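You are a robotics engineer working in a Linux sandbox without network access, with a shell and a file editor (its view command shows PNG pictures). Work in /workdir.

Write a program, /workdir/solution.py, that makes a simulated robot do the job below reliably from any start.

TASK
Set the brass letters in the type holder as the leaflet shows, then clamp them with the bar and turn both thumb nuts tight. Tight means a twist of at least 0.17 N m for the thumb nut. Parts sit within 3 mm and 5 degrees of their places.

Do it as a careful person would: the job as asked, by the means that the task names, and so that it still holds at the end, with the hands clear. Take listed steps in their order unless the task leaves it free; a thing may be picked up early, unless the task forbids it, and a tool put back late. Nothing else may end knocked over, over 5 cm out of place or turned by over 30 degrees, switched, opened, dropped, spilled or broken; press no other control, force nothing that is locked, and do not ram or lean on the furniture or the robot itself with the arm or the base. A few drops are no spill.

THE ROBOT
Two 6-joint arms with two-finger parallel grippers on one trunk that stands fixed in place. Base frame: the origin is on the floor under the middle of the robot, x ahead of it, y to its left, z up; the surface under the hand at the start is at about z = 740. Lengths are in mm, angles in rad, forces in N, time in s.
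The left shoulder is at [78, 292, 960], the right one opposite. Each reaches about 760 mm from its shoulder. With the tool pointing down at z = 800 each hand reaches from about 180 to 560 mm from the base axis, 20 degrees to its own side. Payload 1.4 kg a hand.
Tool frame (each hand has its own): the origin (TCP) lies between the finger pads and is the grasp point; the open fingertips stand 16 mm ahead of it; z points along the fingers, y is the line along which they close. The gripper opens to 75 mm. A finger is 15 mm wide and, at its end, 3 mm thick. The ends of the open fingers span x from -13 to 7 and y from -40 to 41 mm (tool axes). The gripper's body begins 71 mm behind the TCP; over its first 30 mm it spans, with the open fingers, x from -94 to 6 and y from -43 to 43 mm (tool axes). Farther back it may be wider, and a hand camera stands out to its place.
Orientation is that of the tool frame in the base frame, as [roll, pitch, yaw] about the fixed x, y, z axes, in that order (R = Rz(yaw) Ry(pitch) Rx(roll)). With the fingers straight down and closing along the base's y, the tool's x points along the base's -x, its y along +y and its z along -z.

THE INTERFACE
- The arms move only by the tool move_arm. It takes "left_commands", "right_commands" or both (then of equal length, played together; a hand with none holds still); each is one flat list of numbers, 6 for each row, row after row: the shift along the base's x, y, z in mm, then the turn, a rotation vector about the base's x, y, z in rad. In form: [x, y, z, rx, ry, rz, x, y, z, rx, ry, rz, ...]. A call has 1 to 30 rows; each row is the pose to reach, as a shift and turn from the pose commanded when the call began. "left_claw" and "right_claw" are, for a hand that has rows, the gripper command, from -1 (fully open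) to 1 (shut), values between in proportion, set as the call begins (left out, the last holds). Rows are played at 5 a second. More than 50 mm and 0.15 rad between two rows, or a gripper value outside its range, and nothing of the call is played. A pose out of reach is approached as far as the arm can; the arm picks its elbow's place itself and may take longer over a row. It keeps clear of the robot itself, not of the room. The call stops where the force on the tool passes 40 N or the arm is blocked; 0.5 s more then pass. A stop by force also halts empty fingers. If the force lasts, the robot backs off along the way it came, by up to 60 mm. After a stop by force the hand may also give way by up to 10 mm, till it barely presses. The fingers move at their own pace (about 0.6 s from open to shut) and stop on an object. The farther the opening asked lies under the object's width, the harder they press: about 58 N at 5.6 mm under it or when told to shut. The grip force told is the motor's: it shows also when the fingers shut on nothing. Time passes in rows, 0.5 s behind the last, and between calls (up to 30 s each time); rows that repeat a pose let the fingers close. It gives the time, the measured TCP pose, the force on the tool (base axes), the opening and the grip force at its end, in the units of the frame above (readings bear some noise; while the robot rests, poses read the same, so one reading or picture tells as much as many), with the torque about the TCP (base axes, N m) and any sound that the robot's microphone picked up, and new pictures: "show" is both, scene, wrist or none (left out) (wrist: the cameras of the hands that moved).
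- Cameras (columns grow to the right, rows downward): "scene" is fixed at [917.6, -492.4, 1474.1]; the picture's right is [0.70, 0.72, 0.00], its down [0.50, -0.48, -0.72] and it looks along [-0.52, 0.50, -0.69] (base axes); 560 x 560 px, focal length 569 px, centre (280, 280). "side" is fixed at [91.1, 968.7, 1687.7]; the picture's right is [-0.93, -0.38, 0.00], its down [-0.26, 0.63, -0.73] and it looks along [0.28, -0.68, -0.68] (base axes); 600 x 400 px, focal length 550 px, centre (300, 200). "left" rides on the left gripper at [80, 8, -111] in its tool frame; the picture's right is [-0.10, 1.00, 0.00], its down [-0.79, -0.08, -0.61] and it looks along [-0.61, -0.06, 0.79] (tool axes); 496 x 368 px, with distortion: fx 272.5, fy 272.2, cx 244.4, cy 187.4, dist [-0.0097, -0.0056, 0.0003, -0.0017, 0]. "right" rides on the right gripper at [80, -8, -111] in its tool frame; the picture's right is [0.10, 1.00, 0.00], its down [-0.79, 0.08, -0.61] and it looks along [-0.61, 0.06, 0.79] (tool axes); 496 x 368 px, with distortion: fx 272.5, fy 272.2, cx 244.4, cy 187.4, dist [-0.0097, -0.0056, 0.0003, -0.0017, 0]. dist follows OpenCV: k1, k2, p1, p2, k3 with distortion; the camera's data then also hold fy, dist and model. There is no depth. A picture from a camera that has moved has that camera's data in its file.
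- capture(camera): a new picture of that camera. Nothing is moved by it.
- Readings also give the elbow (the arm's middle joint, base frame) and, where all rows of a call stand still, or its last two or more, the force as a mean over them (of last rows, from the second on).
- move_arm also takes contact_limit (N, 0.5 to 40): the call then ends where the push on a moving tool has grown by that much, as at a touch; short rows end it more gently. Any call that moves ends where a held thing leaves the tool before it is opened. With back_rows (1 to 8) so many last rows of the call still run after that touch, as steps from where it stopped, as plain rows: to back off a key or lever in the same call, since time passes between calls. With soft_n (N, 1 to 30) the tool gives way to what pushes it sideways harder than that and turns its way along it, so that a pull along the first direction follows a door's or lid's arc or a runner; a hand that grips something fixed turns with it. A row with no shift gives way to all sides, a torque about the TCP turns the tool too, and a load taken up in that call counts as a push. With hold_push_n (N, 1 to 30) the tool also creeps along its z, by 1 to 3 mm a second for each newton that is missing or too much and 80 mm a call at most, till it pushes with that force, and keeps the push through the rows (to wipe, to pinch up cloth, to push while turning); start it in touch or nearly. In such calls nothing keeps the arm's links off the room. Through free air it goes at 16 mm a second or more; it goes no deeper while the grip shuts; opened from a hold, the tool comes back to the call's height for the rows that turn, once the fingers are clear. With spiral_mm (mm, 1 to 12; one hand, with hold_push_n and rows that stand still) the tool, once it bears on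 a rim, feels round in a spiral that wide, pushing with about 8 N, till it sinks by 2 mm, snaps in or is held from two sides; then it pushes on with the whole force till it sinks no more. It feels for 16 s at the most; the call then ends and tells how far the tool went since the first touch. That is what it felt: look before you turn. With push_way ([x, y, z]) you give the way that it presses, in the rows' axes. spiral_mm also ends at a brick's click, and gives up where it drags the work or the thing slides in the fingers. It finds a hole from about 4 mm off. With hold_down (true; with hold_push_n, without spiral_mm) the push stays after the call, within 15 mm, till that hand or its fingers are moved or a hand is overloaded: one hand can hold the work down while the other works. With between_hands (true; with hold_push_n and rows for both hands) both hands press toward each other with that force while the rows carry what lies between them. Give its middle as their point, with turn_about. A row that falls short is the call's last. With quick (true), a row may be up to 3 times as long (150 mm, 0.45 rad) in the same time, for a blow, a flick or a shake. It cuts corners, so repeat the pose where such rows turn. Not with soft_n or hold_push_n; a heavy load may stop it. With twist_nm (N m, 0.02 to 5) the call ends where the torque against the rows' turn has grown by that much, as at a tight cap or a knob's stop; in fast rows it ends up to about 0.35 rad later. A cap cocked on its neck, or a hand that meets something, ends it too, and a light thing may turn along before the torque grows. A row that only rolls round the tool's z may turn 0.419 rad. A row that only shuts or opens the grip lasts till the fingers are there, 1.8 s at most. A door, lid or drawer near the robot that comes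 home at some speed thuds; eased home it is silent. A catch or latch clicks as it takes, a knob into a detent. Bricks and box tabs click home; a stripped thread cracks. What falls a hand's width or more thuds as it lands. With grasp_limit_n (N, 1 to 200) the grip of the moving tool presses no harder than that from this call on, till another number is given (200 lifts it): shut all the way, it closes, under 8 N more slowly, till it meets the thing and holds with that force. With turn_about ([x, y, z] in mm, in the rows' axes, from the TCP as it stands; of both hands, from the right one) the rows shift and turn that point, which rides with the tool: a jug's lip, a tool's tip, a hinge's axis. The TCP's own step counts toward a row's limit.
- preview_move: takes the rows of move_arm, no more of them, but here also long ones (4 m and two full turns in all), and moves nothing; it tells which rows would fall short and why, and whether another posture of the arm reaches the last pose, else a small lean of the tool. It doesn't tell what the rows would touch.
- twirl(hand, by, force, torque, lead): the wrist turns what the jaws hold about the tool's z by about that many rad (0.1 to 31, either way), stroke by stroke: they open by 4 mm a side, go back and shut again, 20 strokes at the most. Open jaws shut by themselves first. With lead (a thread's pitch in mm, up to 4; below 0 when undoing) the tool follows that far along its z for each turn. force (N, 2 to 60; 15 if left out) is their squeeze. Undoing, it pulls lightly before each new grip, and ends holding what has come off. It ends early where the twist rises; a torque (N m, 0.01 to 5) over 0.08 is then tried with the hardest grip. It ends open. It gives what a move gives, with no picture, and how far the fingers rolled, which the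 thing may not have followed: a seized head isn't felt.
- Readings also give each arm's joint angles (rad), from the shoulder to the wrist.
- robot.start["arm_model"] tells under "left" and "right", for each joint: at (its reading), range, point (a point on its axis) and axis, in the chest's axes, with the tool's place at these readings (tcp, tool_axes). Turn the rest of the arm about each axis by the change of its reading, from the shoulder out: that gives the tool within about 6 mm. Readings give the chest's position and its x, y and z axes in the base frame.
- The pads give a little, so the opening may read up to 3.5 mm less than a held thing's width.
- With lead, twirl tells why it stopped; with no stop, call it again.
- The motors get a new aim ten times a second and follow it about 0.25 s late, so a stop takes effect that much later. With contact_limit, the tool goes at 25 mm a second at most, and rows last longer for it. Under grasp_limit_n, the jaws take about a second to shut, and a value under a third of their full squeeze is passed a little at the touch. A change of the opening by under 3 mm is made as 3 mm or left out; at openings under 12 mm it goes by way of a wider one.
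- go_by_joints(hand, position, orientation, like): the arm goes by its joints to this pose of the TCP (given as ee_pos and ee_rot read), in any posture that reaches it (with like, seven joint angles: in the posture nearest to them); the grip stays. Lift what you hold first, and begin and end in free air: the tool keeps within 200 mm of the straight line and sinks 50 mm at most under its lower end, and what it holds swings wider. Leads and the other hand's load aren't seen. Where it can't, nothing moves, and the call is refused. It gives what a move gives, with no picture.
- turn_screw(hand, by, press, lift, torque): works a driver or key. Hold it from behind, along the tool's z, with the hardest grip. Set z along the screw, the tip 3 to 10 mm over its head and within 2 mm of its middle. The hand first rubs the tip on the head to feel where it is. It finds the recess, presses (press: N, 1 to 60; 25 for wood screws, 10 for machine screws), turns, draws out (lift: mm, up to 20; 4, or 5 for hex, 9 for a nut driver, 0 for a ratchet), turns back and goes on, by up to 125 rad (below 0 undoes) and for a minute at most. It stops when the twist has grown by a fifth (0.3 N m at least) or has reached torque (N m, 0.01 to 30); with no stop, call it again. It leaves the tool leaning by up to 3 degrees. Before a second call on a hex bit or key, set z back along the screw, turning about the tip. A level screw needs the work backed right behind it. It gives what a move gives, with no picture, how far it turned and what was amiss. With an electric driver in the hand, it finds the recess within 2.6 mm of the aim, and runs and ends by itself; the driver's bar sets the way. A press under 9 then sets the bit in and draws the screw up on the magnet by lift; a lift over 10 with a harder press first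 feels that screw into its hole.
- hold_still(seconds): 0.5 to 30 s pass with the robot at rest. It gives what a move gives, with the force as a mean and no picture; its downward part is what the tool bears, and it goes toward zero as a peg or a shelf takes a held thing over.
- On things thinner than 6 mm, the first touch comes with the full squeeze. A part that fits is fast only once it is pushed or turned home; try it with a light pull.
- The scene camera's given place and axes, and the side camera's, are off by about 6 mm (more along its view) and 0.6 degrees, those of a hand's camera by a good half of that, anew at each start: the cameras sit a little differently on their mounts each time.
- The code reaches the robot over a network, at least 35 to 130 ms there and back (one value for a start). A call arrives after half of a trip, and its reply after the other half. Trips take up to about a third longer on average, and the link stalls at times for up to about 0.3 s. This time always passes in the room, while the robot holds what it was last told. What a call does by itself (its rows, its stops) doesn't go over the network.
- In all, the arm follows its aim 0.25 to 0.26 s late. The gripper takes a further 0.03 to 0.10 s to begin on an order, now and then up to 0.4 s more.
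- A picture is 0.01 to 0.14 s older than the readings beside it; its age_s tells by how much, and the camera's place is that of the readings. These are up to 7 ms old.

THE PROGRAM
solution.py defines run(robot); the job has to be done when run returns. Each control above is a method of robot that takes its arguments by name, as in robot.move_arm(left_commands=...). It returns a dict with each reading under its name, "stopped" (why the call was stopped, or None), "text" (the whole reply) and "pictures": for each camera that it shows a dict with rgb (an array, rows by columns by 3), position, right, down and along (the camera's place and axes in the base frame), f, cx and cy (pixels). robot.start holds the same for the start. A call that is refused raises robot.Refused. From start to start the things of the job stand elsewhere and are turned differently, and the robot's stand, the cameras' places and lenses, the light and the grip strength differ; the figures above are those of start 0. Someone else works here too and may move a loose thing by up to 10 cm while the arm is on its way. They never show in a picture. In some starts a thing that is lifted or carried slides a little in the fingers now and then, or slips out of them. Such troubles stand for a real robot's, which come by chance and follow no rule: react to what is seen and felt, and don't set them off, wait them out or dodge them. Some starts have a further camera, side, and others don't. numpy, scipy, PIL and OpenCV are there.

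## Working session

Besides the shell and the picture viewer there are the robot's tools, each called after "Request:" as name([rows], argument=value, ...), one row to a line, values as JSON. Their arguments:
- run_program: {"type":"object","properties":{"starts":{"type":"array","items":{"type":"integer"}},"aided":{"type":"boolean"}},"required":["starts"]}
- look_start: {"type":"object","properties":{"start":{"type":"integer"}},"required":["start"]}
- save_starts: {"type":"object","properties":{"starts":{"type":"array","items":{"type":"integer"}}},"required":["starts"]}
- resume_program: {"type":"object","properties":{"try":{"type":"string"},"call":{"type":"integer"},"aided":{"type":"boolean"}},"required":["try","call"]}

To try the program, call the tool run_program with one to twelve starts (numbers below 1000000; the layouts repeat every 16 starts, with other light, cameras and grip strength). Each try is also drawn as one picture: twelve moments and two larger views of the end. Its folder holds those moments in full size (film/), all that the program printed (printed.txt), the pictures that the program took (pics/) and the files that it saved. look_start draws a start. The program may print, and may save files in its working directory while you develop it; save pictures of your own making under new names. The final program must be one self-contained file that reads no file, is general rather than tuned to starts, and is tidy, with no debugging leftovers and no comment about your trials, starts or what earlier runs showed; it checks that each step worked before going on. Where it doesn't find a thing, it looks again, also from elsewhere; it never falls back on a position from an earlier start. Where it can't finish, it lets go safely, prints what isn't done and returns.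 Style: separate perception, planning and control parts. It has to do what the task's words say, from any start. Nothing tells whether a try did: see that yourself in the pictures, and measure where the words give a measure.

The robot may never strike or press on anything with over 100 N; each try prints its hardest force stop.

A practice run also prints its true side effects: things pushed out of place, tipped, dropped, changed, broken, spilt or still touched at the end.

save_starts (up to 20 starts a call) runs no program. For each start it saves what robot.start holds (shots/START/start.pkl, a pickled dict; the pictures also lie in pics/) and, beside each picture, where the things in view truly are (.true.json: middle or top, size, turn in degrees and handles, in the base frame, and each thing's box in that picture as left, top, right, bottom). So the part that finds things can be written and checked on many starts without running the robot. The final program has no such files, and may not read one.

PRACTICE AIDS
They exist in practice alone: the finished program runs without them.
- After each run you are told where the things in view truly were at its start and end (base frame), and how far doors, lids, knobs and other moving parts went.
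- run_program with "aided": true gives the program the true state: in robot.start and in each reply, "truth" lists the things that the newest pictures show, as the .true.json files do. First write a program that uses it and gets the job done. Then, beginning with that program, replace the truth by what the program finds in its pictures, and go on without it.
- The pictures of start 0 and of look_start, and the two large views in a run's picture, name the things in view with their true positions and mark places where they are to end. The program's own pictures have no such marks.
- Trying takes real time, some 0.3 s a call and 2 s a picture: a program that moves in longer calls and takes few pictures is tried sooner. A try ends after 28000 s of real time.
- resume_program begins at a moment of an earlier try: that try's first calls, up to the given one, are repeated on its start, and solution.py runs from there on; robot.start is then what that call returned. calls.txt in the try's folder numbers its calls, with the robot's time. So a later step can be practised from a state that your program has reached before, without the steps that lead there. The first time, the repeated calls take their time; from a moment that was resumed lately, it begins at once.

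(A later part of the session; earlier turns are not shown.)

```bash
cd /workdir && wc -l src/*.py && cat src/90_job.py
```

```text
   156 src/10_base.py
   113 src/20_kit.py
   125 src/25_shape.py
   422 src/30_view.py
   259 src/35_fit.py
   465 src/45_world.py
    83 src/50_space.py
    49 src/55_route.py
   336 src/60_grasp.py
   204 src/70_hand.py
   201 src/80_skills.py
   265 src/85_work.py
   293 src/90_job.py
  2971 total
# ======================================================================================
# The job
# ======================================================================================


class Job(Worker):
    """Decides from the state of the table what to do next, till all is done."""

    PATIENCE = 35  # after so many steps without progress the table is gone over anew, twice at most

    def __init__(self, robot):
        super().__init__(robot)
        self.places = [slot_places(*row) for row in ROWS]
        self.rows = [[] for _ in ROWS]  # the blocks that stand in their places
        self.nuts = [None, None]  # the nuts on the studs
        self.untightened = [0, 1, 0]  # the first nut is tried again once the second has drawn the bar down
        self.proofed = self.upset = False
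        self.spots, self.searched = [], 0

    def loose(self, kind):
        return [thing for thing in self.world.things if thing.kind == kind and thing.read and not thing.done]

    def make(self, move):
        self.pick(move)
        self.put(self.hands[move.side], move.target)

    def clear(self, thing):
        """Take one step toward having a part read and standing free."""
        if not thing.read and thing.looks < 3:
            return self.inspect(thing)
        move = plan_away(self.world, thing)
        if move:
            return self.make(move)
        self.make_room(thing)

    def make_room(self, thing):
        """Move away a neighbour that keeps the fingers from a part. If that is no help, take the part anyhow."""
        thing.barred = []
        others = [other for other in self.world.things if other is not thing and not other.done
                  and other.kind not in ("bar", *SPARES) and norm(other.middle - thing.middle) < 70]
        for other in sorted(others, key=lambda other: norm(other.middle - thing.middle)):
            if not other.read and other.looks < 3:
                return self.inspect(other)
            move = plan_away(self.world, other)
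            if move:
                return self.make(move)
        if thing.looks < 2 or thing.kind in ("bar", "lump"):
            return self.inspect(thing)
        ground = max(self.world.grounds(thing.middle + 15 * way)[-1] for way in (X, -X, Y, -Y))
        thing.kind, thing.pose = "lump", resting("lump", RESTS[0], thing.middle, ground)
        thing.read, thing.looks = False, 3
        thing.distrust()
        self.clear(thing)

    def search(self):
        """Look at the next stretch of the table, beginning where a part last went missing."""
        if self.searched and not self.spots:  # what is missing may have been taken for another letter
            for thing in self.world.things:
                thing.looks = 0
                thing.distrust()
        if self.world.lost is not None or not self.spots:
            centre = self.world.holder[:3, 3] if self.world.lost is None else self.world.lost
            self.spots, self.searched, self.world.lost = plan_search(self.world, centre), 0, None
        self.searched += 1
        self.peek(self.spots.pop(0), 280)

    def seek(self):
        """Take one step toward finding a part that is needed and not known."""
        for nut in list(filter(self.world.surplus, self.loose("nut"))):
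            nut.read = False
        things = sorted(self.world.things, key=lambda thing: thing.looks)
        unread = [thing for thing in things if not thing.read]
        blocks = sorted((thing for thing in things if thing.kind in WIDTHS and thing.read and not thing.done),
                        key=lambda block: (not self.world.surplus(block), block.lead))
        unsure = [block for block in blocks if (block.lead < 9 or self.world.surplus(block)) and block.looks < 2]
        lying = [block for block in blocks if not block.upright and block.kind not in SPARES]
        if unread and unread[0].looks < 3:
            self.inspect(unread[0])
        elif len(things) < len(KIT) and (self.world.lost is not None or self.searched < 6):
            self.search()
        elif unread:
            self.clear(unread[self.mishaps % len(unread)])
        elif unsure:
            self.inspect(unsure[0])
        elif lying and (len(things) >= len(KIT) or self.world.surplus(lying[0])):
            self.clear(lying[0])  # a face is read best from above
        else:
            self.search()

    def set_letter(self, row, places):
        letter, place = places[len(row)]
        blocks = self.loose(letter)
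        strays = [thing for thing in self.world.things if not thing.done and self.world.on_holder(thing)]
        moves = [plan_letter(self.world, block, place) for block in blocks if not strays or strays == [block]]
        move = min(filter(None, moves), key=lambda move: move.cost, default=None)
        if move and move.thing.lead < 3.5 and move.thing.looks < 2:
            self.inspect(move.thing)
        elif move and move.last:
            self.pick(move)
            self.seat(self.hands[move.side], move.target, len(row) == len(places) - 1)
            if self.confirm(self.hands[move.side], letter, move.target):
                move.thing.pose, move.thing.done, move.thing.looks = move.target, True, 0
                row.append(move.thing)
                self.world.doubt = False
            else:
                move.thing.distrust()
        elif move:
            self.make(move)
        elif strays:
            self.clear(max(strays, key=lambda thing: thing.middle[1] + 3 * thing.middle[2] - 8 * thing.looks))
        elif blocks:
            self.clear(blocks[0])
        else:
            self.seek()

    def confirm(self, hand, letter, place):
        """Whether a letter stands at its place, as seen from where the hand is or else from above."""
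        if self.world.stands(self.look(hand, False), letter, place):
            return True
        view = self.peek(carry(place, TYPE_HEIGHT * Z), 170)
        return bool(view and self.world.stands(view, letter, place))

    def proofread(self):
        """Read both rows anew. From a letter that is not as it should be, the rest of its row counts as loose."""
        view = self.peek(carry(self.world.holder, TYPE_HEIGHT * Z), 200)
        for row in self.rows:
            for count, block in enumerate(row):
                if not (view and self.world.stands(view, block.kind, block.pose)
                        or self.confirm(self.nearest_hands(block.middle)[0], block.kind, block.pose)):
                    for other in row[count:]:
                        other.done = False
                    block.distrust()
                    del row[count:]
                    self.peek(block.middle, 170)
                    break
        self.world.doubt = False

    @property
    def bar(self):
        return next((thing for thing in self.world.things if thing.kind == "bar"), None)

    def seek_bar(self):
        """Look for the bar: along the holder, where it was last seen, and then all over the table."""
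        world, views = self.world, []
        centre = self.calibration.fixture(2)[:3, 3] if world.lost is None else world.lost
        if any(self.view_bar(Thing("bar", world.holder @ pose((x, 0, STUD_TOP)), True)) for x in (0, 25, -25)):
            return
        for spot in plan_search(world, centre):
            views += filter(None, [self.peek(spot, 350)])
            bar = views and world.find_bar(views[-3:])
            if bar and self.view_bar(bar):
                return

    def view_bar(self, bar):
        """Look at each end of the bar from two sides, and if need be from two others.

        Tells whether both were found; only then does the bar stay among the world's things.
        """
        world = self.world
        world.things = [thing for thing in world.things if thing.kind != "bar"] + [bar]
        across, ends, holes = bar.pose[:3, 0] * np.copysign(1, bar.pose[0, 0]), carry(bar.pose, STUDS), [None, None]
        for end in sorted((0, 1), key=lambda end: self.nearest_hands(ends[end])[0].side not in self.out):
            for distance, slants in ((170, (0, 0.65)), (200, (0.9, 0.25))):
                if holes[end] is None:
                    views = [self.peek(ends[end], distance, aslant * across - Z, observe=False) for aslant in slants]
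                    holes[end] = find_bar_end(views, bar.pose, STUDS[end]) if all(views) else None
            if holes[end] is None:
                break
        if world.locate_bar(bar, holes):
            return True
        world.things.remove(bar)
        world.lost = bar.middle
        return False

    def set_bar(self):
        world, bar = self.world, self.bar
        if not bar:
            return self.seek_bar()
        if not self.view_bar(bar):
            return None
        offsets = world.holes(bar) - STUDS - BAR_SEAT * Z
        if (abs(offsets) > (8, 45, 26)).any():
            move = plan_bar(world, bar)
            if not move:
                return self.make_room(bar)
            self.pick(move)
            return self.lay_bar(self.hands[move.side], move.target)
        ends = np.flatnonzero(norm(offsets) > 4)
        moves = [(move, end) for end in ends for move in [plan_bar_end(world, bar, end)] if move]
        if moves:  # an end that has fallen short of its stud comes first
            self.lower_bar_end(*min(moves, key=lambda entry: entry[0].cost + offsets[entry[1], 2] / 4))
        elif not len(ends):
            bar.pose, bar.done = world.holder @ pose(BAR_SEAT * Z), True

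    def view_nut(self, end):
        """The height of the nut on a stud, as seen from aside; None if there is none."""
        view = self.peek(carry(self.world.holder, STUDS[end] + THREAD_TOP * Z), 170, (0.5, 0, -1))
        return view and self.world.nut_height(view, end)

    def note_nut(self, end, height):
        """Take note of what sits on a stud: a nut at this height, or nothing."""
        world = self.world
        world.things = [thing for thing in world.things if world.stud_under(thing) != end]
        self.nuts[end] = height and Thing("nut", world.holder @ pose(STUDS[end] + height * Z), True, done=True)
        world.things += filter(None, [self.nuts[end]])

    def set_nut(self, end):
        height = self.view_nut(end)
        if height:
            return self.note_nut(end, height)
        nuts = self.loose("nut")
        plans = [plan for plan in (plan_nut(self.world, nut, end) for nut in nuts if nut.upright) if plan[0]]
        move, stroke = min(plans, key=lambda plan: plan[0].cost, default=(None, None))
        if move and move.last:
            self.pick(move)
            self.start_nut(self.hands[move.side], stroke, move.grasp)
            self.note_nut(end, THREAD_TOP)
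        elif move:
            self.make(move)
        elif nuts:
            self.clear(nuts[self.mishaps % len(nuts)])
        else:
            self.seek()

    def tighten(self, end):
        nut = self.nuts[end]
        stroke = min(sum(plan_strokes(self.world, end, [nut]), []), key=lambda stroke: stroke.cost)
        height, torque = self.run_down(stroke, end)
        height = height or self.view_nut(end)
        self.note_nut(end, height)
        if not height:
            self.world.lost = nut.middle
        elif torque >= self.TIGHT and height < CLAMPED + 2.5:
            self.untightened.pop(0)

    def advance(self):
        """Do the next thing that needs doing."""
        unset = [(row, places) for row, places in zip(self.rows, self.places) if len(row) < len(places)]
        covered = self.bar and self.world.on_holder(self.bar) and not unset
        if not self.surveyed:
            self.survey()
        elif self.astray > 1:
            self.follow_holder()
        elif not covered and (self.world.doubt or not (unset or self.proofed)):
            self.proofread()
            self.proofed = not unset
        elif unset:
            self.proofed = False
            self.set_letter(*unset[0])
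        elif not (self.bar and self.bar.done):
            self.set_bar()
        elif self.nuts[self.untightened[0]]:
            self.tighten(self.untightened[0])
        else:
            self.set_nut(self.untightened[0])

    def undone(self):
        """What is still to be done, in words."""
        steps = [f"setting {word[len(row):]} of {word}" for row, (word, *_) in zip(self.rows, ROWS) if len(row) < len(word)]
        steps += [] if self.bar and self.bar.done else ["laying the bar"]
        return steps + [f"tightening the {('right', 'left')[end]} nut" for end in sorted(set(self.untightened))]

    def attempt(self, step):
        """Take a step, after clearing up from a mishap in the one before. Tells whether it went through."""
        try:
            if self.upset:
                self.recover()
            self.upset = False
            step()
        except Exception as trouble:  # whatever it was, things are looked at anew
            print(f"Trying again: {trouble}.")
            self.upset, self.mishaps = True, self.mishaps + 1
        return not self.upset

    def withdraw(self):
        for side in sorted(self.out):
            self.park(self.hands[side])

    def run(self):
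        best, idle = 0, 0
        while self.undone() and idle < 3 * self.PATIENCE:
            stuck = self.surveyed and idle in (self.PATIENCE, 2 * self.PATIENCE)
            self.attempt(self.take_stock if stuck else self.advance)
            progress = sum(thing.done for thing in self.world.things) + 3 - len(self.untightened)
            best, idle = (progress, 0) if progress > best else (best, idle + 1)
        if not any(self.attempt(self.withdraw) for _ in range(4)):
            for hand in self.hands.values():
                hand.grip(OPEN)
        print("Not done: " + "; ".join(self.undone()) + "." if self.undone() else "The type is set and clamped.")


def run(robot):
    Job(robot).run()
```

```bash
cd /workdir && cat build.sh && ./build.sh && wc -l solution.py && python -m py_compile solution.py && (python -m pyflakes solution.py 2>/dev/null | head); grep -n -i "DBG\|debug\|truth\|open(\|pickle\|TODO" solution.py | head; diff final_a.txt solution.py
```

```text
#!/bin/bash
# build.sh [experiment.py]  -> solution.py
cd /workdir; python - "$@" <<'P'
import runpy,ast,builtins,glob,sys
text='\n\n\n'.join(open(f).read().strip('\n') for f in sorted(glob.glob('src/[1-9]*.py'))+sys.argv[1:])+'\n'
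open('solution.py','w').write(text)
g=runpy.run_path('solution.py');t=ast.parse(text)
stored={n.id for n in ast.walk(t) if isinstance(n,ast.Name) and isinstance(n.ctx,ast.Store)}|{a.arg for a in ast.walk(t) if isinstance(a,ast.arg)}|{n.name for n in ast.walk(t) if isinstance(n,(ast.FunctionDef,ast.ExceptHandler))}
print('built; undefined:',{n.id for n in ast.walk(t) if isinstance(n,ast.Name)}-stored-set(g)-set(dir(builtins)))
P
built; undefined: set()
2973 solution.py
180c180
< KIT = ROWS[0][0] + ROWS[1][0] + SPARES
---
> KIT = (*ROWS[0][0], *ROWS[1][0], *SPARES, "bar", "nut", "nut")
848a849,854
> def in_shadow(view, kind, place):
>     """Whether a block's face is too dark to be read."""
>     points = draw_face(kind, *face_sight(view, place)[1:])[2]
>     return np.percentile(view.sample(view.shine, view.project(carry(place, points))), 90) < 160
> 
> 
1253c1259
<         """The lying block or tilted nut whose outline agrees best with all close views of a thing."""
---
>         """Blocks and nuts at rest, ranked by how their outlines agree with all close views of a thing."""
1258c1264
<         on_face = [guess for kind in "ILTV" for guess in laid(kind, RESTS[5], range(0, 180, 20))]
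---
>         on_end = [[guess for kind in "ILTV" for guess in laid(kind, rest, range(0, 180, 20))] for rest in RESTS[[0, 5]]]
1265c1271,1272
<         guesses += match_outlines(view, on_face, 14, masks[1])[:2] + match_outlines(view, nuts, 14, masks[1])[:5]
---
>         for some, count in zip(on_end + [nuts], (2, 2, 5)):
>             guesses += match_outlines(view, some, 14, masks[1])[:count]
1330a1338,1339
>             if block and not fit and in_shadow(view, thing.kind, thing.pose):
>                 return not fit_part(view, thing.kind, thing.pose, LEVEL, masks, (2, 2), False).outline < 0.5
1462c1471
<         """Whether more blocks bear this one's letter than the kit has."""
---
>         """Whether more parts have been taken for this one's kind than the kit has."""
2313a2323,2329
>         self.take_stock()
>         self.surveyed = True
> 
>     def take_stock(self):
>         """Forget the loose parts, and find them anew on the trays and round them."""
>         world = self.world
>         world.things, world.doubt = [thing for thing in world.things if thing.done or thing.kind == "bar"], self.surveyed
2316,2317c2332,2333
<             if side == "right":
<                 self.world.things += filter(None, [self.world.find_bar(views)])
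---
>             if side == "right" and not self.surveyed:
>                 world.things += filter(None, [world.find_bar(views)])
2319c2335
<                 self.world.observe(view)
---
>                 world.observe(view)
2321,2322c2337,2338
<                 for thing in [thing for thing in self.world.things if not thing.read]:
<                     if thing in self.world.things and not thing.read and thing.looks < 3:
---
>                 for thing in [thing for thing in world.things if not thing.read]:
>                     if thing in world.things and not thing.read and thing.looks < 3:
2324d2339
<         self.surveyed = True
2674,2675c2689
<     PARTS = len(KIT) + 3  # the blocks, the bar and two nuts
<     PATIENCE = 60  # steps that may pass without progress
---
>     PATIENCE = 35  # after so many steps without progress the table is gone over anew, twice at most
2734a2749,2750
>         for nut in list(filter(self.world.surplus, self.loose("nut"))):
>             nut.read = False
2743c2759
<         elif len(things) < self.PARTS and (self.world.lost is not None or self.searched < 6):
---
>         elif len(things) < len(KIT) and (self.world.lost is not None or self.searched < 6):
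2749c2765
<         elif lying and (len(things) >= self.PARTS or self.world.surplus(lying[0])):
---
>         elif lying and (len(things) >= len(KIT) or self.world.surplus(lying[0])):
2945,2946c2961,2963
<         while self.undone() and idle < self.PATIENCE:
<             self.attempt(self.advance)
---
>         while self.undone() and idle < 3 * self.PATIENCE:
>             stuck = self.surveyed and idle in (self.PATIENCE, 2 * self.PATIENCE)
>             self.attempt(self.take_stock if stuck else self.advance)
```

```bash
cd /workdir && cp solution.py final_b.txt && rm -rf /tmp/src_042 && cp -r src /tmp/src_042
```

```text
(no output)
```

Request:
run_program(starts=[1012,1013,1014,1015,1016,1017,1018,1019,1020,1021,1022,1023])

```text
start 1012: the program ran to its end; ended at 2286 s after 1221 calls; force stops 0; side effects: none; picture: runs/042_start1012/film.png
truly, at the start (base frame, mm): type holder middle [530.0, -5.0, 758.0], turned -90.0 degrees; letter o block middle [544.0, 435.0, 750.0], turned 157.0 degrees; letter r block middle [597.0, 263.0, 763.0], turned -131.0 degrees; letter r block middle [597.0, -220.0, 763.0], turned -90.0 degrees; letter a block middle [597.0, 311.0, 763.0], turned 134.0 degrees; letter v block middle [402.0, -220.0, 763.0], turned -90.0 degrees; letter e block middle [535.0, 257.0, 763.0], turned 37.0 degrees; letter l block middle [439.0, 254.0, 763.0], turned 87.0 degrees; letter a block middle [480.0, 279.0, 763.0], turned -44.0 degrees; letter t block middle [467.0, -220.0, 763.0], turned -90.0 degrees; letter e block middle [560.0, 357.0, 763.0], turned 11.0 degrees; letter l block middle [327.0, 202.0, 755.0], turned 43.0 degrees; letter i block middle [419.0, 140.0, 750.0], turned 173.0 degrees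; letter e block middle [367.0, 296.0, 763.0], turned -165.0 degrees; letter r block middle [548.0, -459.0, 755.0], turned -126.0 degrees; clamp bar middle [500.0, -370.0, 760.0], turned 0.0 degrees
truly, at the end (base frame, mm): type holder middle [530.0, -5.0, 758.0], turned -90.0 degrees; letter o block middle [551.0, -65.0, 763.0], turned -90.0 degrees; letter r block middle [508.0, 47.0, 763.0], turned -90.0 degrees; letter r block middle [551.0, -24.0, 763.0], turned -90.0 degrees; letter a block middle [508.0, -59.0, 763.0], turned -90.0 degrees; letter v block middle [551.0, 17.0, 763.0], turned -90.0 degrees; letter e block middle [508.0, -20.0, 763.0], turned -90.0 degrees; letter l block middle [509.0, -3.0, 763.0], turned -90.0 degrees; letter a block middle [551.0, -4.0, 763.0], turned -90.0 degrees; letter t block middle [508.0, -39.0, 763.0], turned -90.0 degrees; letter e block middle [551.0, 37.0, 763.0], turned -90.0 degrees; letter l block middle [551.0, 55.0, 763.0], turned -90.0 degrees; letter i block middle [509.0, 12.0, 763.0], turned -90.0 degrees; letter e block middle [509.0, 28.0, 763.0], turned -90.0 degrees; letter r block middle [551.0, -44.0, 763.0], turned -90.0 degrees; clamp bar middle [529.0, -6.0, 763.0], turned 90.0 degrees
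The type is set and clamped.

start 1013: the program ran to its end; ended at 2207 s after 1186 calls; force stops 0; side effects: none; picture: runs/042_start1013/film.png
truly, at the start (base frame, mm): type holder middle [480.0, -105.0, 758.0], turned -90.0 degrees; letter o block middle [353.0, 250.0, 763.0], turned -90.0 degrees; letter r block middle [353.0, 120.0, 763.0], turned -90.0 degrees; letter r block middle [547.0, -320.0, 763.0], turned -90.0 degrees; letter a block middle [423.0, 234.0, 763.0], turned 98.0 degrees; letter v block middle [458.0, -539.0, 755.0], turned 65.0 degrees; letter e block middle [534.0, 109.0, 763.0], turned 65.0 degrees; letter l block middle [523.0, 190.0, 763.0], turned -144.0 degrees; letter a block middle [586.0, 170.0, 763.0], turned 93.0 degrees; letter t block middle [282.0, -400.0, 755.0], turned 120.0 degrees; letter e block middle [416.0, 45.0, 750.0], turned 166.0 degrees; letter l block middle [308.0, 184.0, 763.0], turned -169.0 degrees; letter i block middle [413.0, 292.0, 763.0], turned -128.0 degrees; letter e block middle [424.0, 127.0, 763.0], turned 60.0 degrees; letter r block middle [482.0, -320.0, 763.0], turned -90.0 degrees; clamp bar middle [450.0, -470.0, 760.0], turned 0.0 degrees
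truly, at the end (base frame, mm): type holder middle [480.0, -105.0, 758.0], turned -90.0 degrees; letter o block middle [501.0, -165.0, 763.0], turned -90.0 degrees; letter r block middle [458.0, -54.0, 763.0], turned -90.0 degrees; letter r block middle [501.0, -124.0, 763.0], turned -90.0 degrees; letter a block middle [501.0, -104.0, 763.0], turned -90.0 degrees; letter v block middle [501.0, -83.0, 763.0], turned -90.0 degrees; letter e block middle [458.0, -121.0, 763.0], turned -90.0 degrees; letter l block middle [458.0, -103.0, 763.0], turned -90.0 degrees; letter a block middle [459.0, -159.0, 763.0], turned -90.0 degrees; letter t block middle [459.0, -139.0, 763.0], turned -90.0 degrees; letter e block middle [459.0, -73.0, 763.0], turned -90.0 degrees; letter l block middle [501.0, -45.0, 763.0], turned -90.0 degrees; letter i block middle [459.0, -88.0, 763.0], turned 90.0 degrees; letter e block middle [501.0, -63.0, 763.0], turned -90.0 degrees; letter r block middle [501.0, -144.0, 763.0], turned -90.0 degrees; clamp bar middle [479.0, -106.0, 763.0], turned 90.0 degrees
Trying again: the right arm stopped: stopped in row 5 (right hand): the held thing left the tool; the commanded pose is now the measured one.
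Trying again: the I is not as it was.
Trying again: the left hand did not get hold of the I.
Trying again: the I is not as it was.
Trying again: the right arm stopped: stopped in row 5 (right hand): the held thing left the tool; the commanded pose is now the measured one.
Trying again: the right arm stopped: stopped in row 5 (right hand): the held thing left the tool; the commanded pose is now the measured one.
The type is set and clamped.

start 1014: the program ran to its end; ended at 2229 s after 1222 calls; force stops 0; side effects: none; picture: runs/042_start1014/film.png
truly, at the start (base frame, mm): type holder middle [530.0, -5.0, 758.0], turned -90.0 degrees; letter o block middle [485.0, 331.0, 763.0], turned -26.0 degrees; letter r block middle [355.0, 285.0, 763.0], turned -117.0 degrees; letter r block middle [597.0, -220.0, 763.0], turned -90.0 degrees; letter a block middle [431.0, 427.0, 750.0], turned 19.0 degrees; letter v block middle [330.0, -303.0, 755.0], turned -62.0 degrees; letter e block middle [512.0, 271.0, 763.0], turned 90.0 degrees; letter l block middle [464.0, 259.0, 763.0], turned 73.0 degrees; letter a block middle [403.0, 231.0, 763.0], turned 20.0 degrees; letter t block middle [616.0, -445.0, 755.0], turned 61.0 degrees; letter e block middle [616.0, 329.0, 763.0], turned 106.0 degrees; letter l block middle [354.0, 240.0, 763.0], turned 134.0 degrees; letter i block middle [411.0, 169.0, 763.0], turned 68.0 degrees; letter e block middle [593.0, 247.0, 763.0], turned 99.0 degrees; letter r block middle [416.0, -443.0, 755.0], turned -172.0 degrees; clamp bar middle [500.0, -370.0, 760.0], turned 0.0 degrees
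truly, at the end (base frame, mm): type holder middle [530.0, -5.0, 758.0], turned -90.0 degrees; letter o block middle [551.0, -65.0, 763.0], turned 90.0 degrees; letter r block middle [509.0, 47.0, 763.0], turned -90.0 degrees; letter r block middle [551.0, -24.0, 763.0], turned -90.0 degrees; letter a block middle [509.0, -59.0, 763.0], turned -90.0 degrees; letter v block middle [551.0, 17.0, 763.0], turned -90.0 degrees; letter e block middle [551.0, 37.0, 763.0], turned -90.0 degrees; letter l block middle [551.0, 54.0, 763.0], turned -90.0 degrees; letter a block middle [551.0, -4.0, 763.0], turned -90.0 degrees; letter t block middle [509.0, -39.0, 763.0], turned -90.0 degrees; letter e block middle [509.0, 27.0, 763.0], turned -90.0 degrees; letter l block middle [509.0, -3.0, 763.0], turned -90.0 degrees; letter i block middle [509.0, 12.0, 763.0], turned 90.0 degrees; letter e block middle [509.0, -21.0, 763.0], turned -90.0 degrees; letter r block middle [551.0, -44.0, 763.0], turned -90.0 degrees; clamp bar middle [529.0, -6.0, 763.0], turned 90.0 degrees
Trying again: the R is not as it was.
Trying again: the A is not as it was.
Trying again: the left arm stopped: stopped in row 24 (left hand): the held thing left the tool; the commanded pose is now the measured one.
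Trying again: the left arm stopped: stopped in row 24 (left hand): the held thing left the tool; the commanded pose is now the measured one.
The type is set and clamped.

start 1015: the program ran to its end; ended at 1912 s after 1068 calls; force stops 0; side effects: none; picture: runs/042_start1015/film.png
truly, at the start (base frame, mm): type holder middle [430.0, -5.0, 758.0], turned -90.0 degrees; letter o block middle [503.0, 325.0, 763.0], turned 155.0 degrees; letter r block middle [259.0, 225.0, 763.0], turned 160.0 degrees; letter r block middle [497.0, -220.0, 763.0], turned -90.0 degrees; letter a block middle [214.0, 372.0, 750.0], turned -90.0 degrees; letter v block middle [302.0, -220.0, 763.0], turned -90.0 degrees; letter e block middle [531.0, 224.0, 763.0], turned 56.0 degrees; letter l block middle [389.0, 248.0, 763.0], turned -43.0 degrees; letter a block middle [572.0, 308.0, 750.0], turned 87.0 degrees; letter t block middle [367.0, -220.0, 763.0], turned -90.0 degrees; letter e block middle [455.0, 384.0, 763.0], turned -146.0 degrees; letter l block middle [463.0, 287.0, 763.0], turned 177.0 degrees; letter i block middle [390.0, 378.0, 763.0], turned 104.0 degrees; letter e block middle [423.0, 287.0, 763.0], turned 77.0 degrees; letter r block middle [432.0, -220.0, 763.0], turned -90.0 degrees; clamp bar middle [400.0, -370.0, 760.0], turned 0.0 degrees
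truly, at the end (base frame, mm): type holder middle [430.0, -5.0, 758.0], turned -90.0 degrees; letter o block middle [451.0, -65.0, 763.0], turned 90.0 degrees; letter r block middle [409.0, 47.0, 763.0], turned -90.0 degrees; letter r block middle [451.0, -24.0, 763.0], turned -90.0 degrees; letter a block middle [409.0, -59.0, 763.0], turned -90.0 degrees; letter v block middle [451.0, 17.0, 763.0], turned -90.0 degrees; letter e block middle [409.0, -20.0, 763.0], turned -90.0 degrees; letter l block middle [451.0, 54.0, 763.0], turned -90.0 degrees; letter a block middle [451.0, -4.0, 763.0], turned -90.0 degrees; letter t block middle [409.0, -39.0, 763.0], turned -90.0 degrees; letter e block middle [409.0, 28.0, 763.0], turned -90.0 degrees; letter l block middle [409.0, -3.0, 763.0], turned -90.0 degrees; letter i block middle [409.0, 12.0, 763.0], turned 90.0 degrees; letter e block middle [451.0, 37.0, 763.0], turned -90.0 degrees; letter r block middle [451.0, -44.0, 763.0], turned -90.0 degrees; clamp bar middle [431.0, -5.0, 763.0], turned 90.0 degrees
Trying again: the E is not as it was.
Trying again: the E is not as it was.
Trying again: the E is not as it was.
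The type is set and clamped.

start 1016: the program ran to its end; ended at 2505 s after 1367 calls; force stops 0; side effects: none; picture: runs/042_start1016/film.png
truly, at the start (base frame, mm): type holder middle [530.0, -155.0, 758.0], turned -90.0 degrees; letter o block middle [438.0, 237.0, 763.0], turned -7.0 degrees; letter r block middle [353.0, 65.0, 755.0], turned 1.0 degrees; letter r block middle [565.0, -590.0, 755.0], turned 177.0 degrees; letter a block middle [545.0, 276.0, 750.0], turned -156.0 degrees; letter v block middle [337.0, -372.0, 759.0], turned 41.0 degrees; letter e block middle [650.0, 116.0, 763.0], turned 129.0 degrees; letter l block middle [432.0, 45.0, 763.0], turned -27.0 degrees; letter a block middle [459.0, 106.0, 763.0], turned -176.0 degrees; letter t block middle [458.0, -607.0, 755.0], turned 158.0 degrees; letter e block middle [650.0, 191.0, 763.0], turned -61.0 degrees; letter l block middle [495.0, 77.0, 763.0], turned -90.0 degrees; letter i block middle [480.0, 238.0, 763.0], turned -108.0 degrees; letter e block middle [506.0, 141.0, 763.0], turned 108.0 degrees; letter r block middle [532.0, -370.0, 763.0], turned -90.0 degrees; clamp bar middle [500.0, -520.0, 760.0], turned 0.0 degrees
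truly, at the end (base frame, mm): type holder middle [530.0, -155.0, 758.0], turned -90.0 degrees; letter o block middle [551.0, -215.0, 763.0], turned 90.0 degrees; letter r block middle [551.0, -174.0, 763.0], turned -90.0 degrees; letter r block middle [509.0, -103.0, 763.0], turned -90.0 degrees; letter a block middle [509.0, -209.0, 763.0], turned -90.0 degrees; letter v block middle [551.0, -133.0, 763.0], turned -90.0 degrees; letter e block middle [509.0, -122.0, 763.0], turned -90.0 degrees; letter l block middle [551.0, -96.0, 763.0], turned -90.0 degrees; letter a block middle [551.0, -154.0, 763.0], turned -90.0 degrees; letter t block middle [508.0, -189.0, 763.0], turned -90.0 degrees; letter e block middle [508.0, -170.0, 763.0], turned -90.0 degrees; letter l block middle [509.0, -153.0, 763.0], turned -90.0 degrees; letter i block middle [509.0, -138.0, 763.0], turned 90.0 degrees; letter e block middle [551.0, -113.0, 763.0], turned -90.0 degrees; letter r block middle [551.0, -194.0, 763.0], turned -90.0 degrees; clamp bar middle [530.0, -155.0, 763.0], turned 90.0 degrees
Trying again: the V is not as it was.
Trying again: the left hand did not get hold of the E.
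Trying again: the right arm stopped: stopped in row 20 (right hand): the held thing left the tool; the commanded pose is now the measured one.
Trying again: the right arm stopped: stopped in row 12 (right hand): the held thing left the tool; the commanded pose is now the measured one.
The type is set and clamped.

start 1017: the program ran to its end; ended at 2067 s after 1130 calls; force stops 0; side effects: none; picture: runs/042_start1017/film.png
truly, at the start (base frame, mm): type holder middle [380.0, -155.0, 758.0], turned -90.0 degrees; letter o block middle [455.0, 29.0, 763.0], turned -99.0 degrees; letter r block middle [305.0, 78.0, 763.0], turned -19.0 degrees; letter r block middle [447.0, -370.0, 763.0], turned -90.0 degrees; letter a block middle [424.0, 221.0, 763.0], turned 23.0 degrees; letter v block middle [307.0, -594.0, 755.0], turned -51.0 degrees; letter e block middle [412.0, 76.0, 763.0], turned 10.0 degrees; letter l block middle [198.0, 97.0, 763.0], turned -61.0 degrees; letter a block middle [303.0, 149.0, 763.0], turned 2.0 degrees; letter t block middle [317.0, -370.0, 763.0], turned -90.0 degrees; letter e block middle [366.0, 160.0, 763.0], turned 22.0 degrees; letter l block middle [213.0, 138.0, 763.0], turned -175.0 degrees; letter i block middle [532.0, 244.0, 750.0], turned -90.0 degrees; letter e block middle [482.0, 90.0, 763.0], turned -121.0 degrees; letter r block middle [382.0, -370.0, 763.0], turned -90.0 degrees; clamp bar middle [350.0, -520.0, 760.0], turned 0.0 degrees
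truly, at the end (base frame, mm): type holder middle [380.0, -155.0, 758.0], turned -90.0 degrees; letter o block middle [401.0, -215.0, 763.0], turned -90.0 degrees; letter r block middle [359.0, -102.0, 763.0], turned -91.0 degrees; letter r block middle [401.0, -194.0, 763.0], turned -90.0 degrees; letter a block middle [358.0, -209.0, 763.0], turned -90.0 degrees; letter v block middle [401.0, -133.0, 763.0], turned -90.0 degrees; letter e block middle [359.0, -170.0, 763.0], turned -90.0 degrees; letter l block middle [358.0, -153.0, 763.0], turned -90.0 degrees; letter a block middle [401.0, -154.0, 763.0], turned -90.0 degrees; letter t block middle [358.0, -189.0, 763.0], turned -90.0 degrees; letter e block middle [401.0, -113.0, 763.0], turned -90.0 degrees; letter l block middle [401.0, -95.0, 763.0], turned -90.0 degrees; letter i block middle [359.0, -138.0, 763.0], turned -90.0 degrees; letter e block middle [359.0, -122.0, 763.0], turned -90.0 degrees; letter r block middle [401.0, -174.0, 763.0], turned -90.0 degrees; clamp bar middle [379.0, -155.0, 763.0], turned 90.0 degrees
The type is set and clamped.

start 1018: the program ran to its end; ended at 1923 s after 1049 calls; force stops 0; side effects: none; picture: runs/042_start1018/film.png
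truly, at the start (base frame, mm): type holder middle [430.0, -105.0, 758.0], turned -90.0 degrees; letter o block middle [530.0, 291.0, 763.0], turned 7.0 degrees; letter r block middle [476.0, 177.0, 763.0], turned 99.0 degrees; letter r block middle [497.0, -320.0, 763.0], turned -90.0 degrees; letter a block middle [485.0, 282.0, 763.0], turned -156.0 degrees; letter v block middle [302.0, -320.0, 763.0], turned -90.0 degrees; letter e block middle [527.0, 143.0, 763.0], turned 3.0 degrees; letter l block middle [231.0, 107.0, 755.0], turned 83.0 degrees; letter a block middle [242.0, 190.0, 755.0], turned 59.0 degrees; letter t block middle [367.0, -320.0, 763.0], turned -90.0 degrees; letter e block middle [493.0, 229.0, 763.0], turned -84.0 degrees; letter l block middle [228.0, 149.0, 755.0], turned 104.0 degrees; letter i block middle [279.0, 334.0, 746.0], turned 12.0 degrees; letter e block middle [393.0, 146.0, 763.0], turned 104.0 degrees; letter r block middle [487.0, -544.0, 755.0], turned -127.0 degrees; clamp bar middle [400.0, -470.0, 760.0], turned 0.0 degrees
truly, at the end (base frame, mm): type holder middle [430.0, -105.0, 758.0], turned -90.0 degrees; letter o block middle [451.0, -165.0, 763.0], turned -90.0 degrees; letter r block middle [409.0, -53.0, 763.0], turned -90.0 degrees; letter r block middle [451.0, -144.0, 763.0], turned -90.0 degrees; letter a block middle [451.0, -104.0, 763.0], turned -90.0 degrees; letter v block middle [451.0, -83.0, 763.0], turned -90.0 degrees; letter e block middle [409.0, -120.0, 763.0], turned -90.0 degrees; letter l block middle [451.0, -45.0, 763.0], turned -89.0 degrees; letter a block middle [409.0, -159.0, 763.0], turned -90.0 degrees; letter t block middle [409.0, -139.0, 763.0], turned -90.0 degrees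; letter e block middle [451.0, -63.0, 763.0], turned -90.0 degrees; letter l block middle [409.0, -103.0, 763.0], turned -90.0 degrees; letter i block middle [409.0, -88.0, 763.0], turned 90.0 degrees; letter e block middle [409.0, -72.0, 763.0], turned -90.0 degrees; letter r block middle [451.0, -124.0, 763.0], turned -90.0 degrees; clamp bar middle [430.0, -105.0, 763.0], turned 90.0 degrees
Trying again: the right arm stopped: stopped in row 26 (right hand): the held thing left the tool; the commanded pose is now the measured one.
The type is set and clamped.

start 1019: the program ran to its end; ended at 1844 s after 1006 calls; force stops 0; side effects: none; picture: runs/042_start1019/film.png
truly, at the start (base frame, mm): type holder middle [430.0, -105.0, 758.0], turned -90.0 degrees; letter o block middle [371.0, 292.0, 763.0], turned 31.0 degrees; letter r block middle [256.0, 136.0, 763.0], turned 5.0 degrees; letter r block middle [497.0, -320.0, 763.0], turned -90.0 degrees; letter a block middle [532.0, 295.0, 755.0], turned -87.0 degrees; letter v block middle [302.0, -320.0, 763.0], turned -90.0 degrees; letter e block middle [482.0, 131.0, 763.0], turned -155.0 degrees; letter l block middle [249.0, 199.0, 763.0], turned 0.0 degrees; letter a block middle [307.0, 123.0, 763.0], turned -10.0 degrees; letter t block middle [367.0, -320.0, 763.0], turned -90.0 degrees; letter e block middle [365.0, 74.0, 763.0], turned 164.0 degrees; letter l block middle [336.0, 177.0, 763.0], turned 122.0 degrees; letter i block middle [292.0, 53.0, 746.0], turned 155.0 degrees; letter e block middle [434.0, 162.0, 763.0], turned -42.0 degrees; letter r block middle [395.0, -551.0, 755.0], turned -20.0 degrees; clamp bar middle [400.0, -470.0, 760.0], turned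 0.0 degrees
truly, at the end (base frame, mm): type holder middle [430.0, -105.0, 758.0], turned -90.0 degrees; letter o block middle [451.0, -165.0, 763.0], turned -90.0 degrees; letter r block middle [451.0, -124.0, 763.0], turned -90.0 degrees; letter r block middle [451.0, -144.0, 763.0], turned -90.0 degrees; letter a block middle [409.0, -159.0, 763.0], turned -90.0 degrees; letter v block middle [451.0, -83.0, 763.0], turned -90.0 degrees; letter e block middle [409.0, -72.0, 763.0], turned -90.0 degrees; letter l block middle [451.0, -45.0, 763.0], turned -90.0 degrees; letter a block middle [451.0, -104.0, 763.0], turned -90.0 degrees; letter t block middle [409.0, -139.0, 763.0], turned -90.0 degrees; letter e block middle [451.0, -63.0, 763.0], turned -90.0 degrees; letter l block middle [409.0, -103.0, 763.0], turned -90.0 degrees; letter i block middle [409.0, -88.0, 763.0], turned -90.0 degrees; letter e block middle [409.0, -120.0, 763.0], turned -90.0 degrees; letter r block middle [409.0, -52.0, 763.0], turned -90.0 degrees; clamp bar middle [430.0, -105.0, 763.0], turned 90.0 degrees
Trying again: the right arm stopped: stopped in row 5 (right hand): the held thing left the tool; the commanded pose is now the measured one.
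The type is set and clamped.

start 1020: the program ran to its end; ended at 2393 s after 1376 calls; force stops 0; side effects: none; picture: runs/042_start1020/film.png
truly, at the start (base frame, mm): type holder middle [380.0, -55.0, 758.0], turned -90.0 degrees; letter o block middle [210.0, 345.0, 763.0], turned -43.0 degrees; letter r block middle [377.0, 242.0, 763.0], turned -121.0 degrees; letter r block middle [403.0, -502.0, 755.0], turned 167.0 degrees; letter a block middle [434.0, 331.0, 763.0], turned -118.0 degrees; letter v block middle [252.0, -270.0, 763.0], turned -90.0 degrees; letter e block middle [180.0, 249.0, 755.0], turned -57.0 degrees; letter l block middle [318.0, 235.0, 763.0], turned -90.0 degrees; letter a block middle [487.0, 219.0, 763.0], turned -48.0 degrees; letter t block middle [317.0, -270.0, 763.0], turned -90.0 degrees; letter e block middle [465.0, 284.0, 763.0], turned -37.0 degrees; letter l block middle [250.0, 192.0, 763.0], turned 22.0 degrees; letter i block middle [519.0, 313.0, 746.0], turned -136.0 degrees; letter e block middle [441.0, 234.0, 763.0], turned -29.0 degrees; letter r block middle [382.0, -270.0, 763.0], turned -90.0 degrees; clamp bar middle [350.0, -420.0, 760.0], turned 0.0 degrees
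truly, at the end (base frame, mm): type holder middle [380.0, -55.0, 758.0], turned -90.0 degrees; letter o block middle [401.0, -115.0, 763.0], turned 90.0 degrees; letter r block middle [359.0, -3.0, 763.0], turned -90.0 degrees; letter r block middle [401.0, -94.0, 763.0], turned -90.0 degrees; letter a block middle [359.0, -109.0, 763.0], turned -90.0 degrees; letter v block middle [401.0, -33.0, 763.0], turned -90.0 degrees; letter e block middle [359.0, -22.0, 763.0], turned -90.0 degrees; letter l block middle [400.0, 5.0, 763.0], turned -90.0 degrees; letter a block middle [401.0, -54.0, 763.0], turned -90.0 degrees; letter t block middle [359.0, -89.0, 763.0], turned -90.0 degrees; letter e block middle [359.0, -70.0, 763.0], turned -90.0 degrees; letter l block middle [359.0, -53.0, 763.0], turned -90.0 degrees; letter i block middle [359.0, -38.0, 763.0], turned -90.0 degrees; letter e block middle [401.0, -13.0, 763.0], turned -90.0 degrees; letter r block middle [401.0, -74.0, 763.0], turned -90.0 degrees; clamp bar middle [380.0, -55.0, 763.0], turned 90.0 degrees
Trying again: the left arm stopped: stopped in row 6 (left hand): the held thing left the tool; the commanded pose is now the measured one.
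Trying again: the right arm stopped: stopped in row 5 (right hand): the held thing left the tool; the commanded pose is now the measured one.
Trying again: the left arm finds no way there.
Trying again: the left arm finds no way there.
Trying again: the right arm stopped: stopped in row 7 (right hand): the held thing left the tool; the commanded pose is now the measured one.
The type is set and clamped.

start 1021: the program ran to its end; ended at 339 s after 305 calls; force stops 0; side effects: none; picture: runs/042_start1021/film.png
truly, at the start (base frame, mm): type holder middle [380.0, -55.0, 758.0], turned -90.0 degrees; letter o block middle [178.0, 261.0, 750.0], turned 129.0 degrees; letter r block middle [321.0, 246.0, 763.0], turned -28.0 degrees; letter r block middle [447.0, -270.0, 763.0], turned -90.0 degrees; letter a block middle [421.0, 299.0, 763.0], turned -44.0 degrees; letter v block middle [252.0, -270.0, 763.0], turned -90.0 degrees; letter e block middle [397.0, 247.0, 763.0], turned -33.0 degrees; letter l block middle [435.0, 167.0, 763.0], turned 21.0 degrees; letter a block middle [177.0, 178.0, 750.0], turned -2.0 degrees; letter t block middle [193.0, -489.0, 755.0], turned 178.0 degrees; letter e block middle [342.0, 135.0, 763.0], turned -69.0 degrees; letter l block middle [179.0, 221.0, 755.0], turned 99.0 degrees; letter i block middle [283.0, 271.0, 763.0], turned 149.0 degrees; letter e block middle [517.0, 224.0, 749.0], turned -168.0 degrees; letter r block middle [417.0, -505.0, 755.0], turned 19.0 degrees; clamp bar middle [350.0, -420.0, 760.0], turned 0.0 degrees
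truly, at the end (base frame, mm): type holder middle [380.0, -55.0, 758.0], turned -90.0 degrees; letter o block middle [178.0, 261.0, 750.0], turned 129.0 degrees; letter r block middle [321.0, 246.0, 763.0], turned -28.0 degrees; letter r block middle [447.0, -270.0, 763.0], turned -90.0 degrees; letter a block middle [421.0, 299.0, 763.0], turned -44.0 degrees; letter v block middle [252.0, -270.0, 763.0], turned -90.0 degrees; letter e block middle [397.0, 247.0, 763.0], turned -33.0 degrees; letter l block middle [435.0, 167.0, 763.0], turned 21.0 degrees; letter a block middle [177.0, 178.0, 750.0], turned -2.0 degrees; letter t block middle [193.0, -489.0, 755.0], turned 178.0 degrees; letter e block middle [342.0, 135.0, 763.0], turned -69.0 degrees; letter l block middle [179.0, 221.0, 755.0], turned 99.0 degrees; letter i block middle [283.0, 271.0, 763.0], turned 149.0 degrees; letter e block middle [517.0, 224.0, 749.0], turned -168.0 degrees; letter r block middle [417.0, -505.0, 755.0], turned 19.0 degrees; clamp bar middle [350.0, -420.0, 760.0], turned 0.0 degrees
opped: out of reach.
Trying again: the right arm stopped: out of reach.
Trying again: the right arm stopped: out of reach.
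Trying again: the right arm stopped: out of reach.
Trying again: the right arm stopped: out of reach.
Trying again: the right arm stopped: out of reach.
Trying again: the right arm stopped: out of reach.
Trying again: the right arm stopped: out of reach.
Trying again: the right arm stopped: out of reach.
Trying again: the right arm stopped: out of reach.
Trying again: the right arm stopped: out of reach.
Trying again: the right arm stopped: out of reach.
Trying again: the right arm stopped: out of reach.
Trying again: the right arm stopped: out of reach.
Trying again: the right arm stopped: out of reach.
Trying again: the right arm stopped: out of reach.
Trying again: the right arm stopped: out of reach.
Trying again: the right arm stopped: out of reach.
Trying again: the right arm stopped: out of reach.
Trying again: the right arm stopped: out of reach.
Trying again: the right arm stopped: out of reach.
Trying again: the right arm stopped: out of reach.
Trying again: the right arm stopped: out of reach.
Trying again: the right arm stopped: out of reach.
Trying again: the right arm stopped: out of reach.
Trying again: the right arm stopped: out of reach.
Trying again: the right arm stopped: out of reach.
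Trying again: the right arm stopped: out of reach.
Trying again: the right arm stopped: out of reach.
Trying again: the right arm stopped: out of reach.
Trying again: the right arm stopped: out of reach.
Trying again: the right arm stopped: out of reach.
Trying again: the right arm stopped: out of reach.
Trying again: the right arm stopped: out of reach.
Trying again: the right arm stopped: out of reach.
Trying again: the right arm stopped: out of reach.
Trying again: the right arm stopped: out of reach.
Trying again: the right arm stopped: out of reach.
Trying again: the right arm stopped: out of reach.
Trying again: the right arm stopped: out of reach.
Trying again: the right arm stopped: out of reach.
Trying again: the right arm stopped: out of reach.
Trying again: the right arm stopped: out of reach.
Trying again: the right arm stopped: out of reach.
Trying again: the right arm stopped: out of reach.
Trying again: the right arm stopped: out of reach.
Trying again: the right arm stopped: out of reach.
Not done: setting ORRAVEL of ORRAVEL; setting ATELIER of ATELIER; laying the bar; tightening the right nut; tightening the left nut.

start 1022: the program ran to its end; ended at 2268 s after 1222 calls; force stops 0; side effects: none; picture: runs/042_start1022/film.png
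truly, at the start (base frame, mm): type holder middle [480.0, -5.0, 758.0], turned -90.0 degrees; letter o block middle [463.0, 434.0, 750.0], turned -10.0 degrees; letter r block middle [532.0, 209.0, 763.0], turned 140.0 degrees; letter r block middle [547.0, -220.0, 763.0], turned -90.0 degrees; letter a block middle [505.0, 383.0, 763.0], turned -108.0 degrees; letter v block middle [352.0, -220.0, 763.0], turned -90.0 degrees; letter e block middle [277.0, 259.0, 755.0], turned -157.0 degrees; letter l block middle [395.0, 260.0, 763.0], turned -115.0 degrees; letter a block middle [523.0, 285.0, 763.0], turned 1.0 degrees; letter t block middle [281.0, -245.0, 755.0], turned -81.0 degrees; letter e block middle [536.0, 146.0, 749.0], turned -99.0 degrees; letter l block middle [593.0, 195.0, 763.0], turned 120.0 degrees; letter i block middle [446.0, 307.0, 763.0], turned 69.0 degrees; letter e block middle [592.0, 241.0, 763.0], turned -105.0 degrees; letter r block middle [482.0, -220.0, 763.0], turned -90.0 degrees; clamp bar middle [450.0, -370.0, 760.0], turned 0.0 degrees
truly, at the end (base frame, mm): type holder middle [480.0, -5.0, 758.0], turned -90.0 degrees; letter o block middle [501.0, -65.0, 763.0], turned -90.0 degrees; letter r block middle [458.0, 47.0, 763.0], turned -90.0 degrees; letter r block middle [501.0, -24.0, 763.0], turned -90.0 degrees; letter a block middle [458.0, -59.0, 763.0], turned -90.0 degrees; letter v block middle [501.0, 17.0, 763.0], turned -90.0 degrees; letter e block middle [501.0, 37.0, 763.0], turned -90.0 degrees; letter l block middle [501.0, 54.0, 763.0], turned -90.0 degrees; letter a block middle [501.0, -4.0, 763.0], turned -90.0 degrees; letter t block middle [459.0, -39.0, 763.0], turned -90.0 degrees;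 letter e block middle [458.0, 28.0, 763.0], turned -90.0 degrees; letter l block middle [459.0, -3.0, 763.0], turned -90.0 degrees; letter i block middle [459.0, 12.0, 763.0], turned -90.0 degrees; letter e block middle [459.0, -20.0, 763.0], turned -90.0 degrees; letter r block middle [501.0, -44.0, 763.0], turned -90.0 degrees; clamp bar middle [479.0, -6.0, 763.0], turned 90.0 degrees
Trying again: the right arm stopped: stopped in row 7 (right hand): the held thing left the tool; the commanded pose is now the measured one.
The type is set and clamped.

start 1023: the program ran to its end; ended at 2373 s after 1288 calls; force stops 0; side effects: none; picture: runs/042_start1023/film.png
truly, at the start (base frame, mm): type holder middle [430.0, -105.0, 758.0], turned -90.0 degrees; letter o block middle [277.0, 280.0, 763.0], turned 99.0 degrees; letter r block middle [303.0, 120.0, 763.0], turned -90.0 degrees; letter r block middle [483.0, -550.0, 755.0], turned -167.0 degrees; letter a block middle [345.0, 277.0, 763.0], turned -92.0 degrees; letter v block middle [237.0, -391.0, 758.0], turned -115.0 degrees; letter e block middle [364.0, 173.0, 763.0], turned 164.0 degrees; letter l block middle [572.0, 158.0, 748.0], turned -158.0 degrees; letter a block middle [465.0, 160.0, 763.0], turned -141.0 degrees; letter t block middle [367.0, -320.0, 763.0], turned -90.0 degrees; letter e block middle [512.0, 209.0, 763.0], turned -160.0 degrees; letter l block middle [234.0, 99.0, 755.0], turned 57.0 degrees; letter i block middle [374.0, 45.0, 746.0], turned 104.0 degrees; letter e block middle [215.0, 166.0, 750.0], turned 100.0 degrees; letter r block middle [432.0, -320.0, 763.0], turned -90.0 degrees; clamp bar middle [400.0, -470.0, 760.0], turned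 0.0 degrees
truly, at the end (base frame, mm): type holder middle [430.0, -105.0, 758.0], turned -90.0 degrees; letter o block middle [451.0, -165.0, 763.0], turned 90.0 degrees; letter r block middle [409.0, -53.0, 763.0], turned -90.0 degrees; letter r block middle [451.0, -124.0, 763.0], turned -90.0 degrees; letter a block middle [451.0, -104.0, 763.0], turned -90.0 degrees; letter v block middle [451.0, -83.0, 763.0], turned -90.0 degrees; letter e block middle [451.0, -63.0, 763.0], turned -90.0 degrees; letter l block middle [409.0, -103.0, 763.0], turned -90.0 degrees; letter a block middle [409.0, -159.0, 763.0], turned -90.0 degrees; letter t block middle [409.0, -139.0, 763.0], turned -90.0 degrees; letter e block middle [409.0, -120.0, 763.0], turned -90.0 degrees; letter l block middle [451.0, -46.0, 763.0], turned -90.0 degrees; letter i block middle [409.0, -88.0, 763.0], turned -90.0 degrees; letter e block middle [409.0, -72.0, 763.0], turned -90.0 degrees; letter r block middle [451.0, -144.0, 763.0], turned -90.0 degrees; clamp bar middle [429.0, -105.0, 763.0], turned 90.0 degrees
Trying again: the R is not as it was.
Trying again: the R is not as it was.
Trying again: the V is not as it was.
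Trying again: the E is not as it was.
Trying again: the L is not as it was.
Trying again: the E is not as it was.
The type is set and clamped.
```

```bash
cd /workdir && uniq -c runs/042_start1021/printed.txt | head -20 && ls runs/042_start1021 runs/042_start1021/pics | head -60 && wc -l runs/042_start1021/calls.txt && sed -n 60,110p runs/042_start1021/calls.txt | cut -c1-220
```

```text
    109 Trying again: the right arm stopped: out of reach.
      1 Not done: setting ORRAVEL of ORRAVEL; setting ATELIER of ATELIER; laying the bar; tightening the right nut; tightening the left nut.
runs/042_start1021:
calls.txt
film
film.png
pics
printed.txt
solution.py

runs/042_start1021/pics:
000_left.json
000_left.png
000_right.json
000_right.png
000_scene.json
000_scene.png
000_side.json
000_side.png
009_right.json
009_right.png
013_right.json
013_right.png
017_right.json
017_right.png
020_right.json
020_right.png
024_right.json
024_right.png
027_right.json
027_right.png
031_right.json
031_right.png
038_left.json
038_left.png
041_left.json
041_left.png
045_left.json
045_left.png
048_left.json
048_left.png
052_left.json
052_left.png
055_left.json
055_left.png
059_left.json
059_left.png
062_left.json
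062_left.png
063_left.json
063_left.png
067_left.json
067_left.png
071_left.json
071_left.png
074_left.json
074_left.png
078_left.json
078_left.png
081_left.json
081_left.png
085_left.json
305 runs/042_start1021/calls.txt
60 92.1 s move_arm
61 92.3 s capture
62 92.5 s preview_move
63 95.7 s move_arm
64 95.7 s capture
65 95.9 s preview_move
66 99.1 s move_arm
67 99.2 s capture
68 99.3 s preview_move
69 102.7 s move_arm
70 102.8 s capture
71 110.3 s preview_move
72 114.7 s move_arm
73 114.8 s capture
74 115.1 s preview_move
75 120.8 s move_arm
76 120.8 s capture
77 121.9 s preview_move
78 124.9 s move_arm
79 125.0 s capture
80 125.8 s preview_move
81 129.4 s move_arm
82 129.5 s preview_move
83 133.9 s move_arm
84 138.2 s move_arm
85 138.3 s capture
86 140.2 s preview_move
87 143.0 s move_arm
88 144.0 s move_arm
89 144.8 s move_arm
90 145.8 s move_arm
91 146.6 s move_arm
92 147.6 s move_arm
93 148.4 s move_arm
94 149.4 s move_arm
95 150.2 s move_arm
96 151.2 s move_arm
97 152.0 s move_arm
98 153.0 s move_arm
99 153.8 s move_arm
100 154.8 s move_arm
101 155.6 s move_arm
102 156.6 s move_arm
103 157.4 s move_arm
104 158.4 s move_arm
105 159.2 s move_arm
106 160.2 s move_arm
107 161.0 s move_arm
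108 162.0 s move_arm
109 162.8 s move_arm
110 163.8 s move_arm
```

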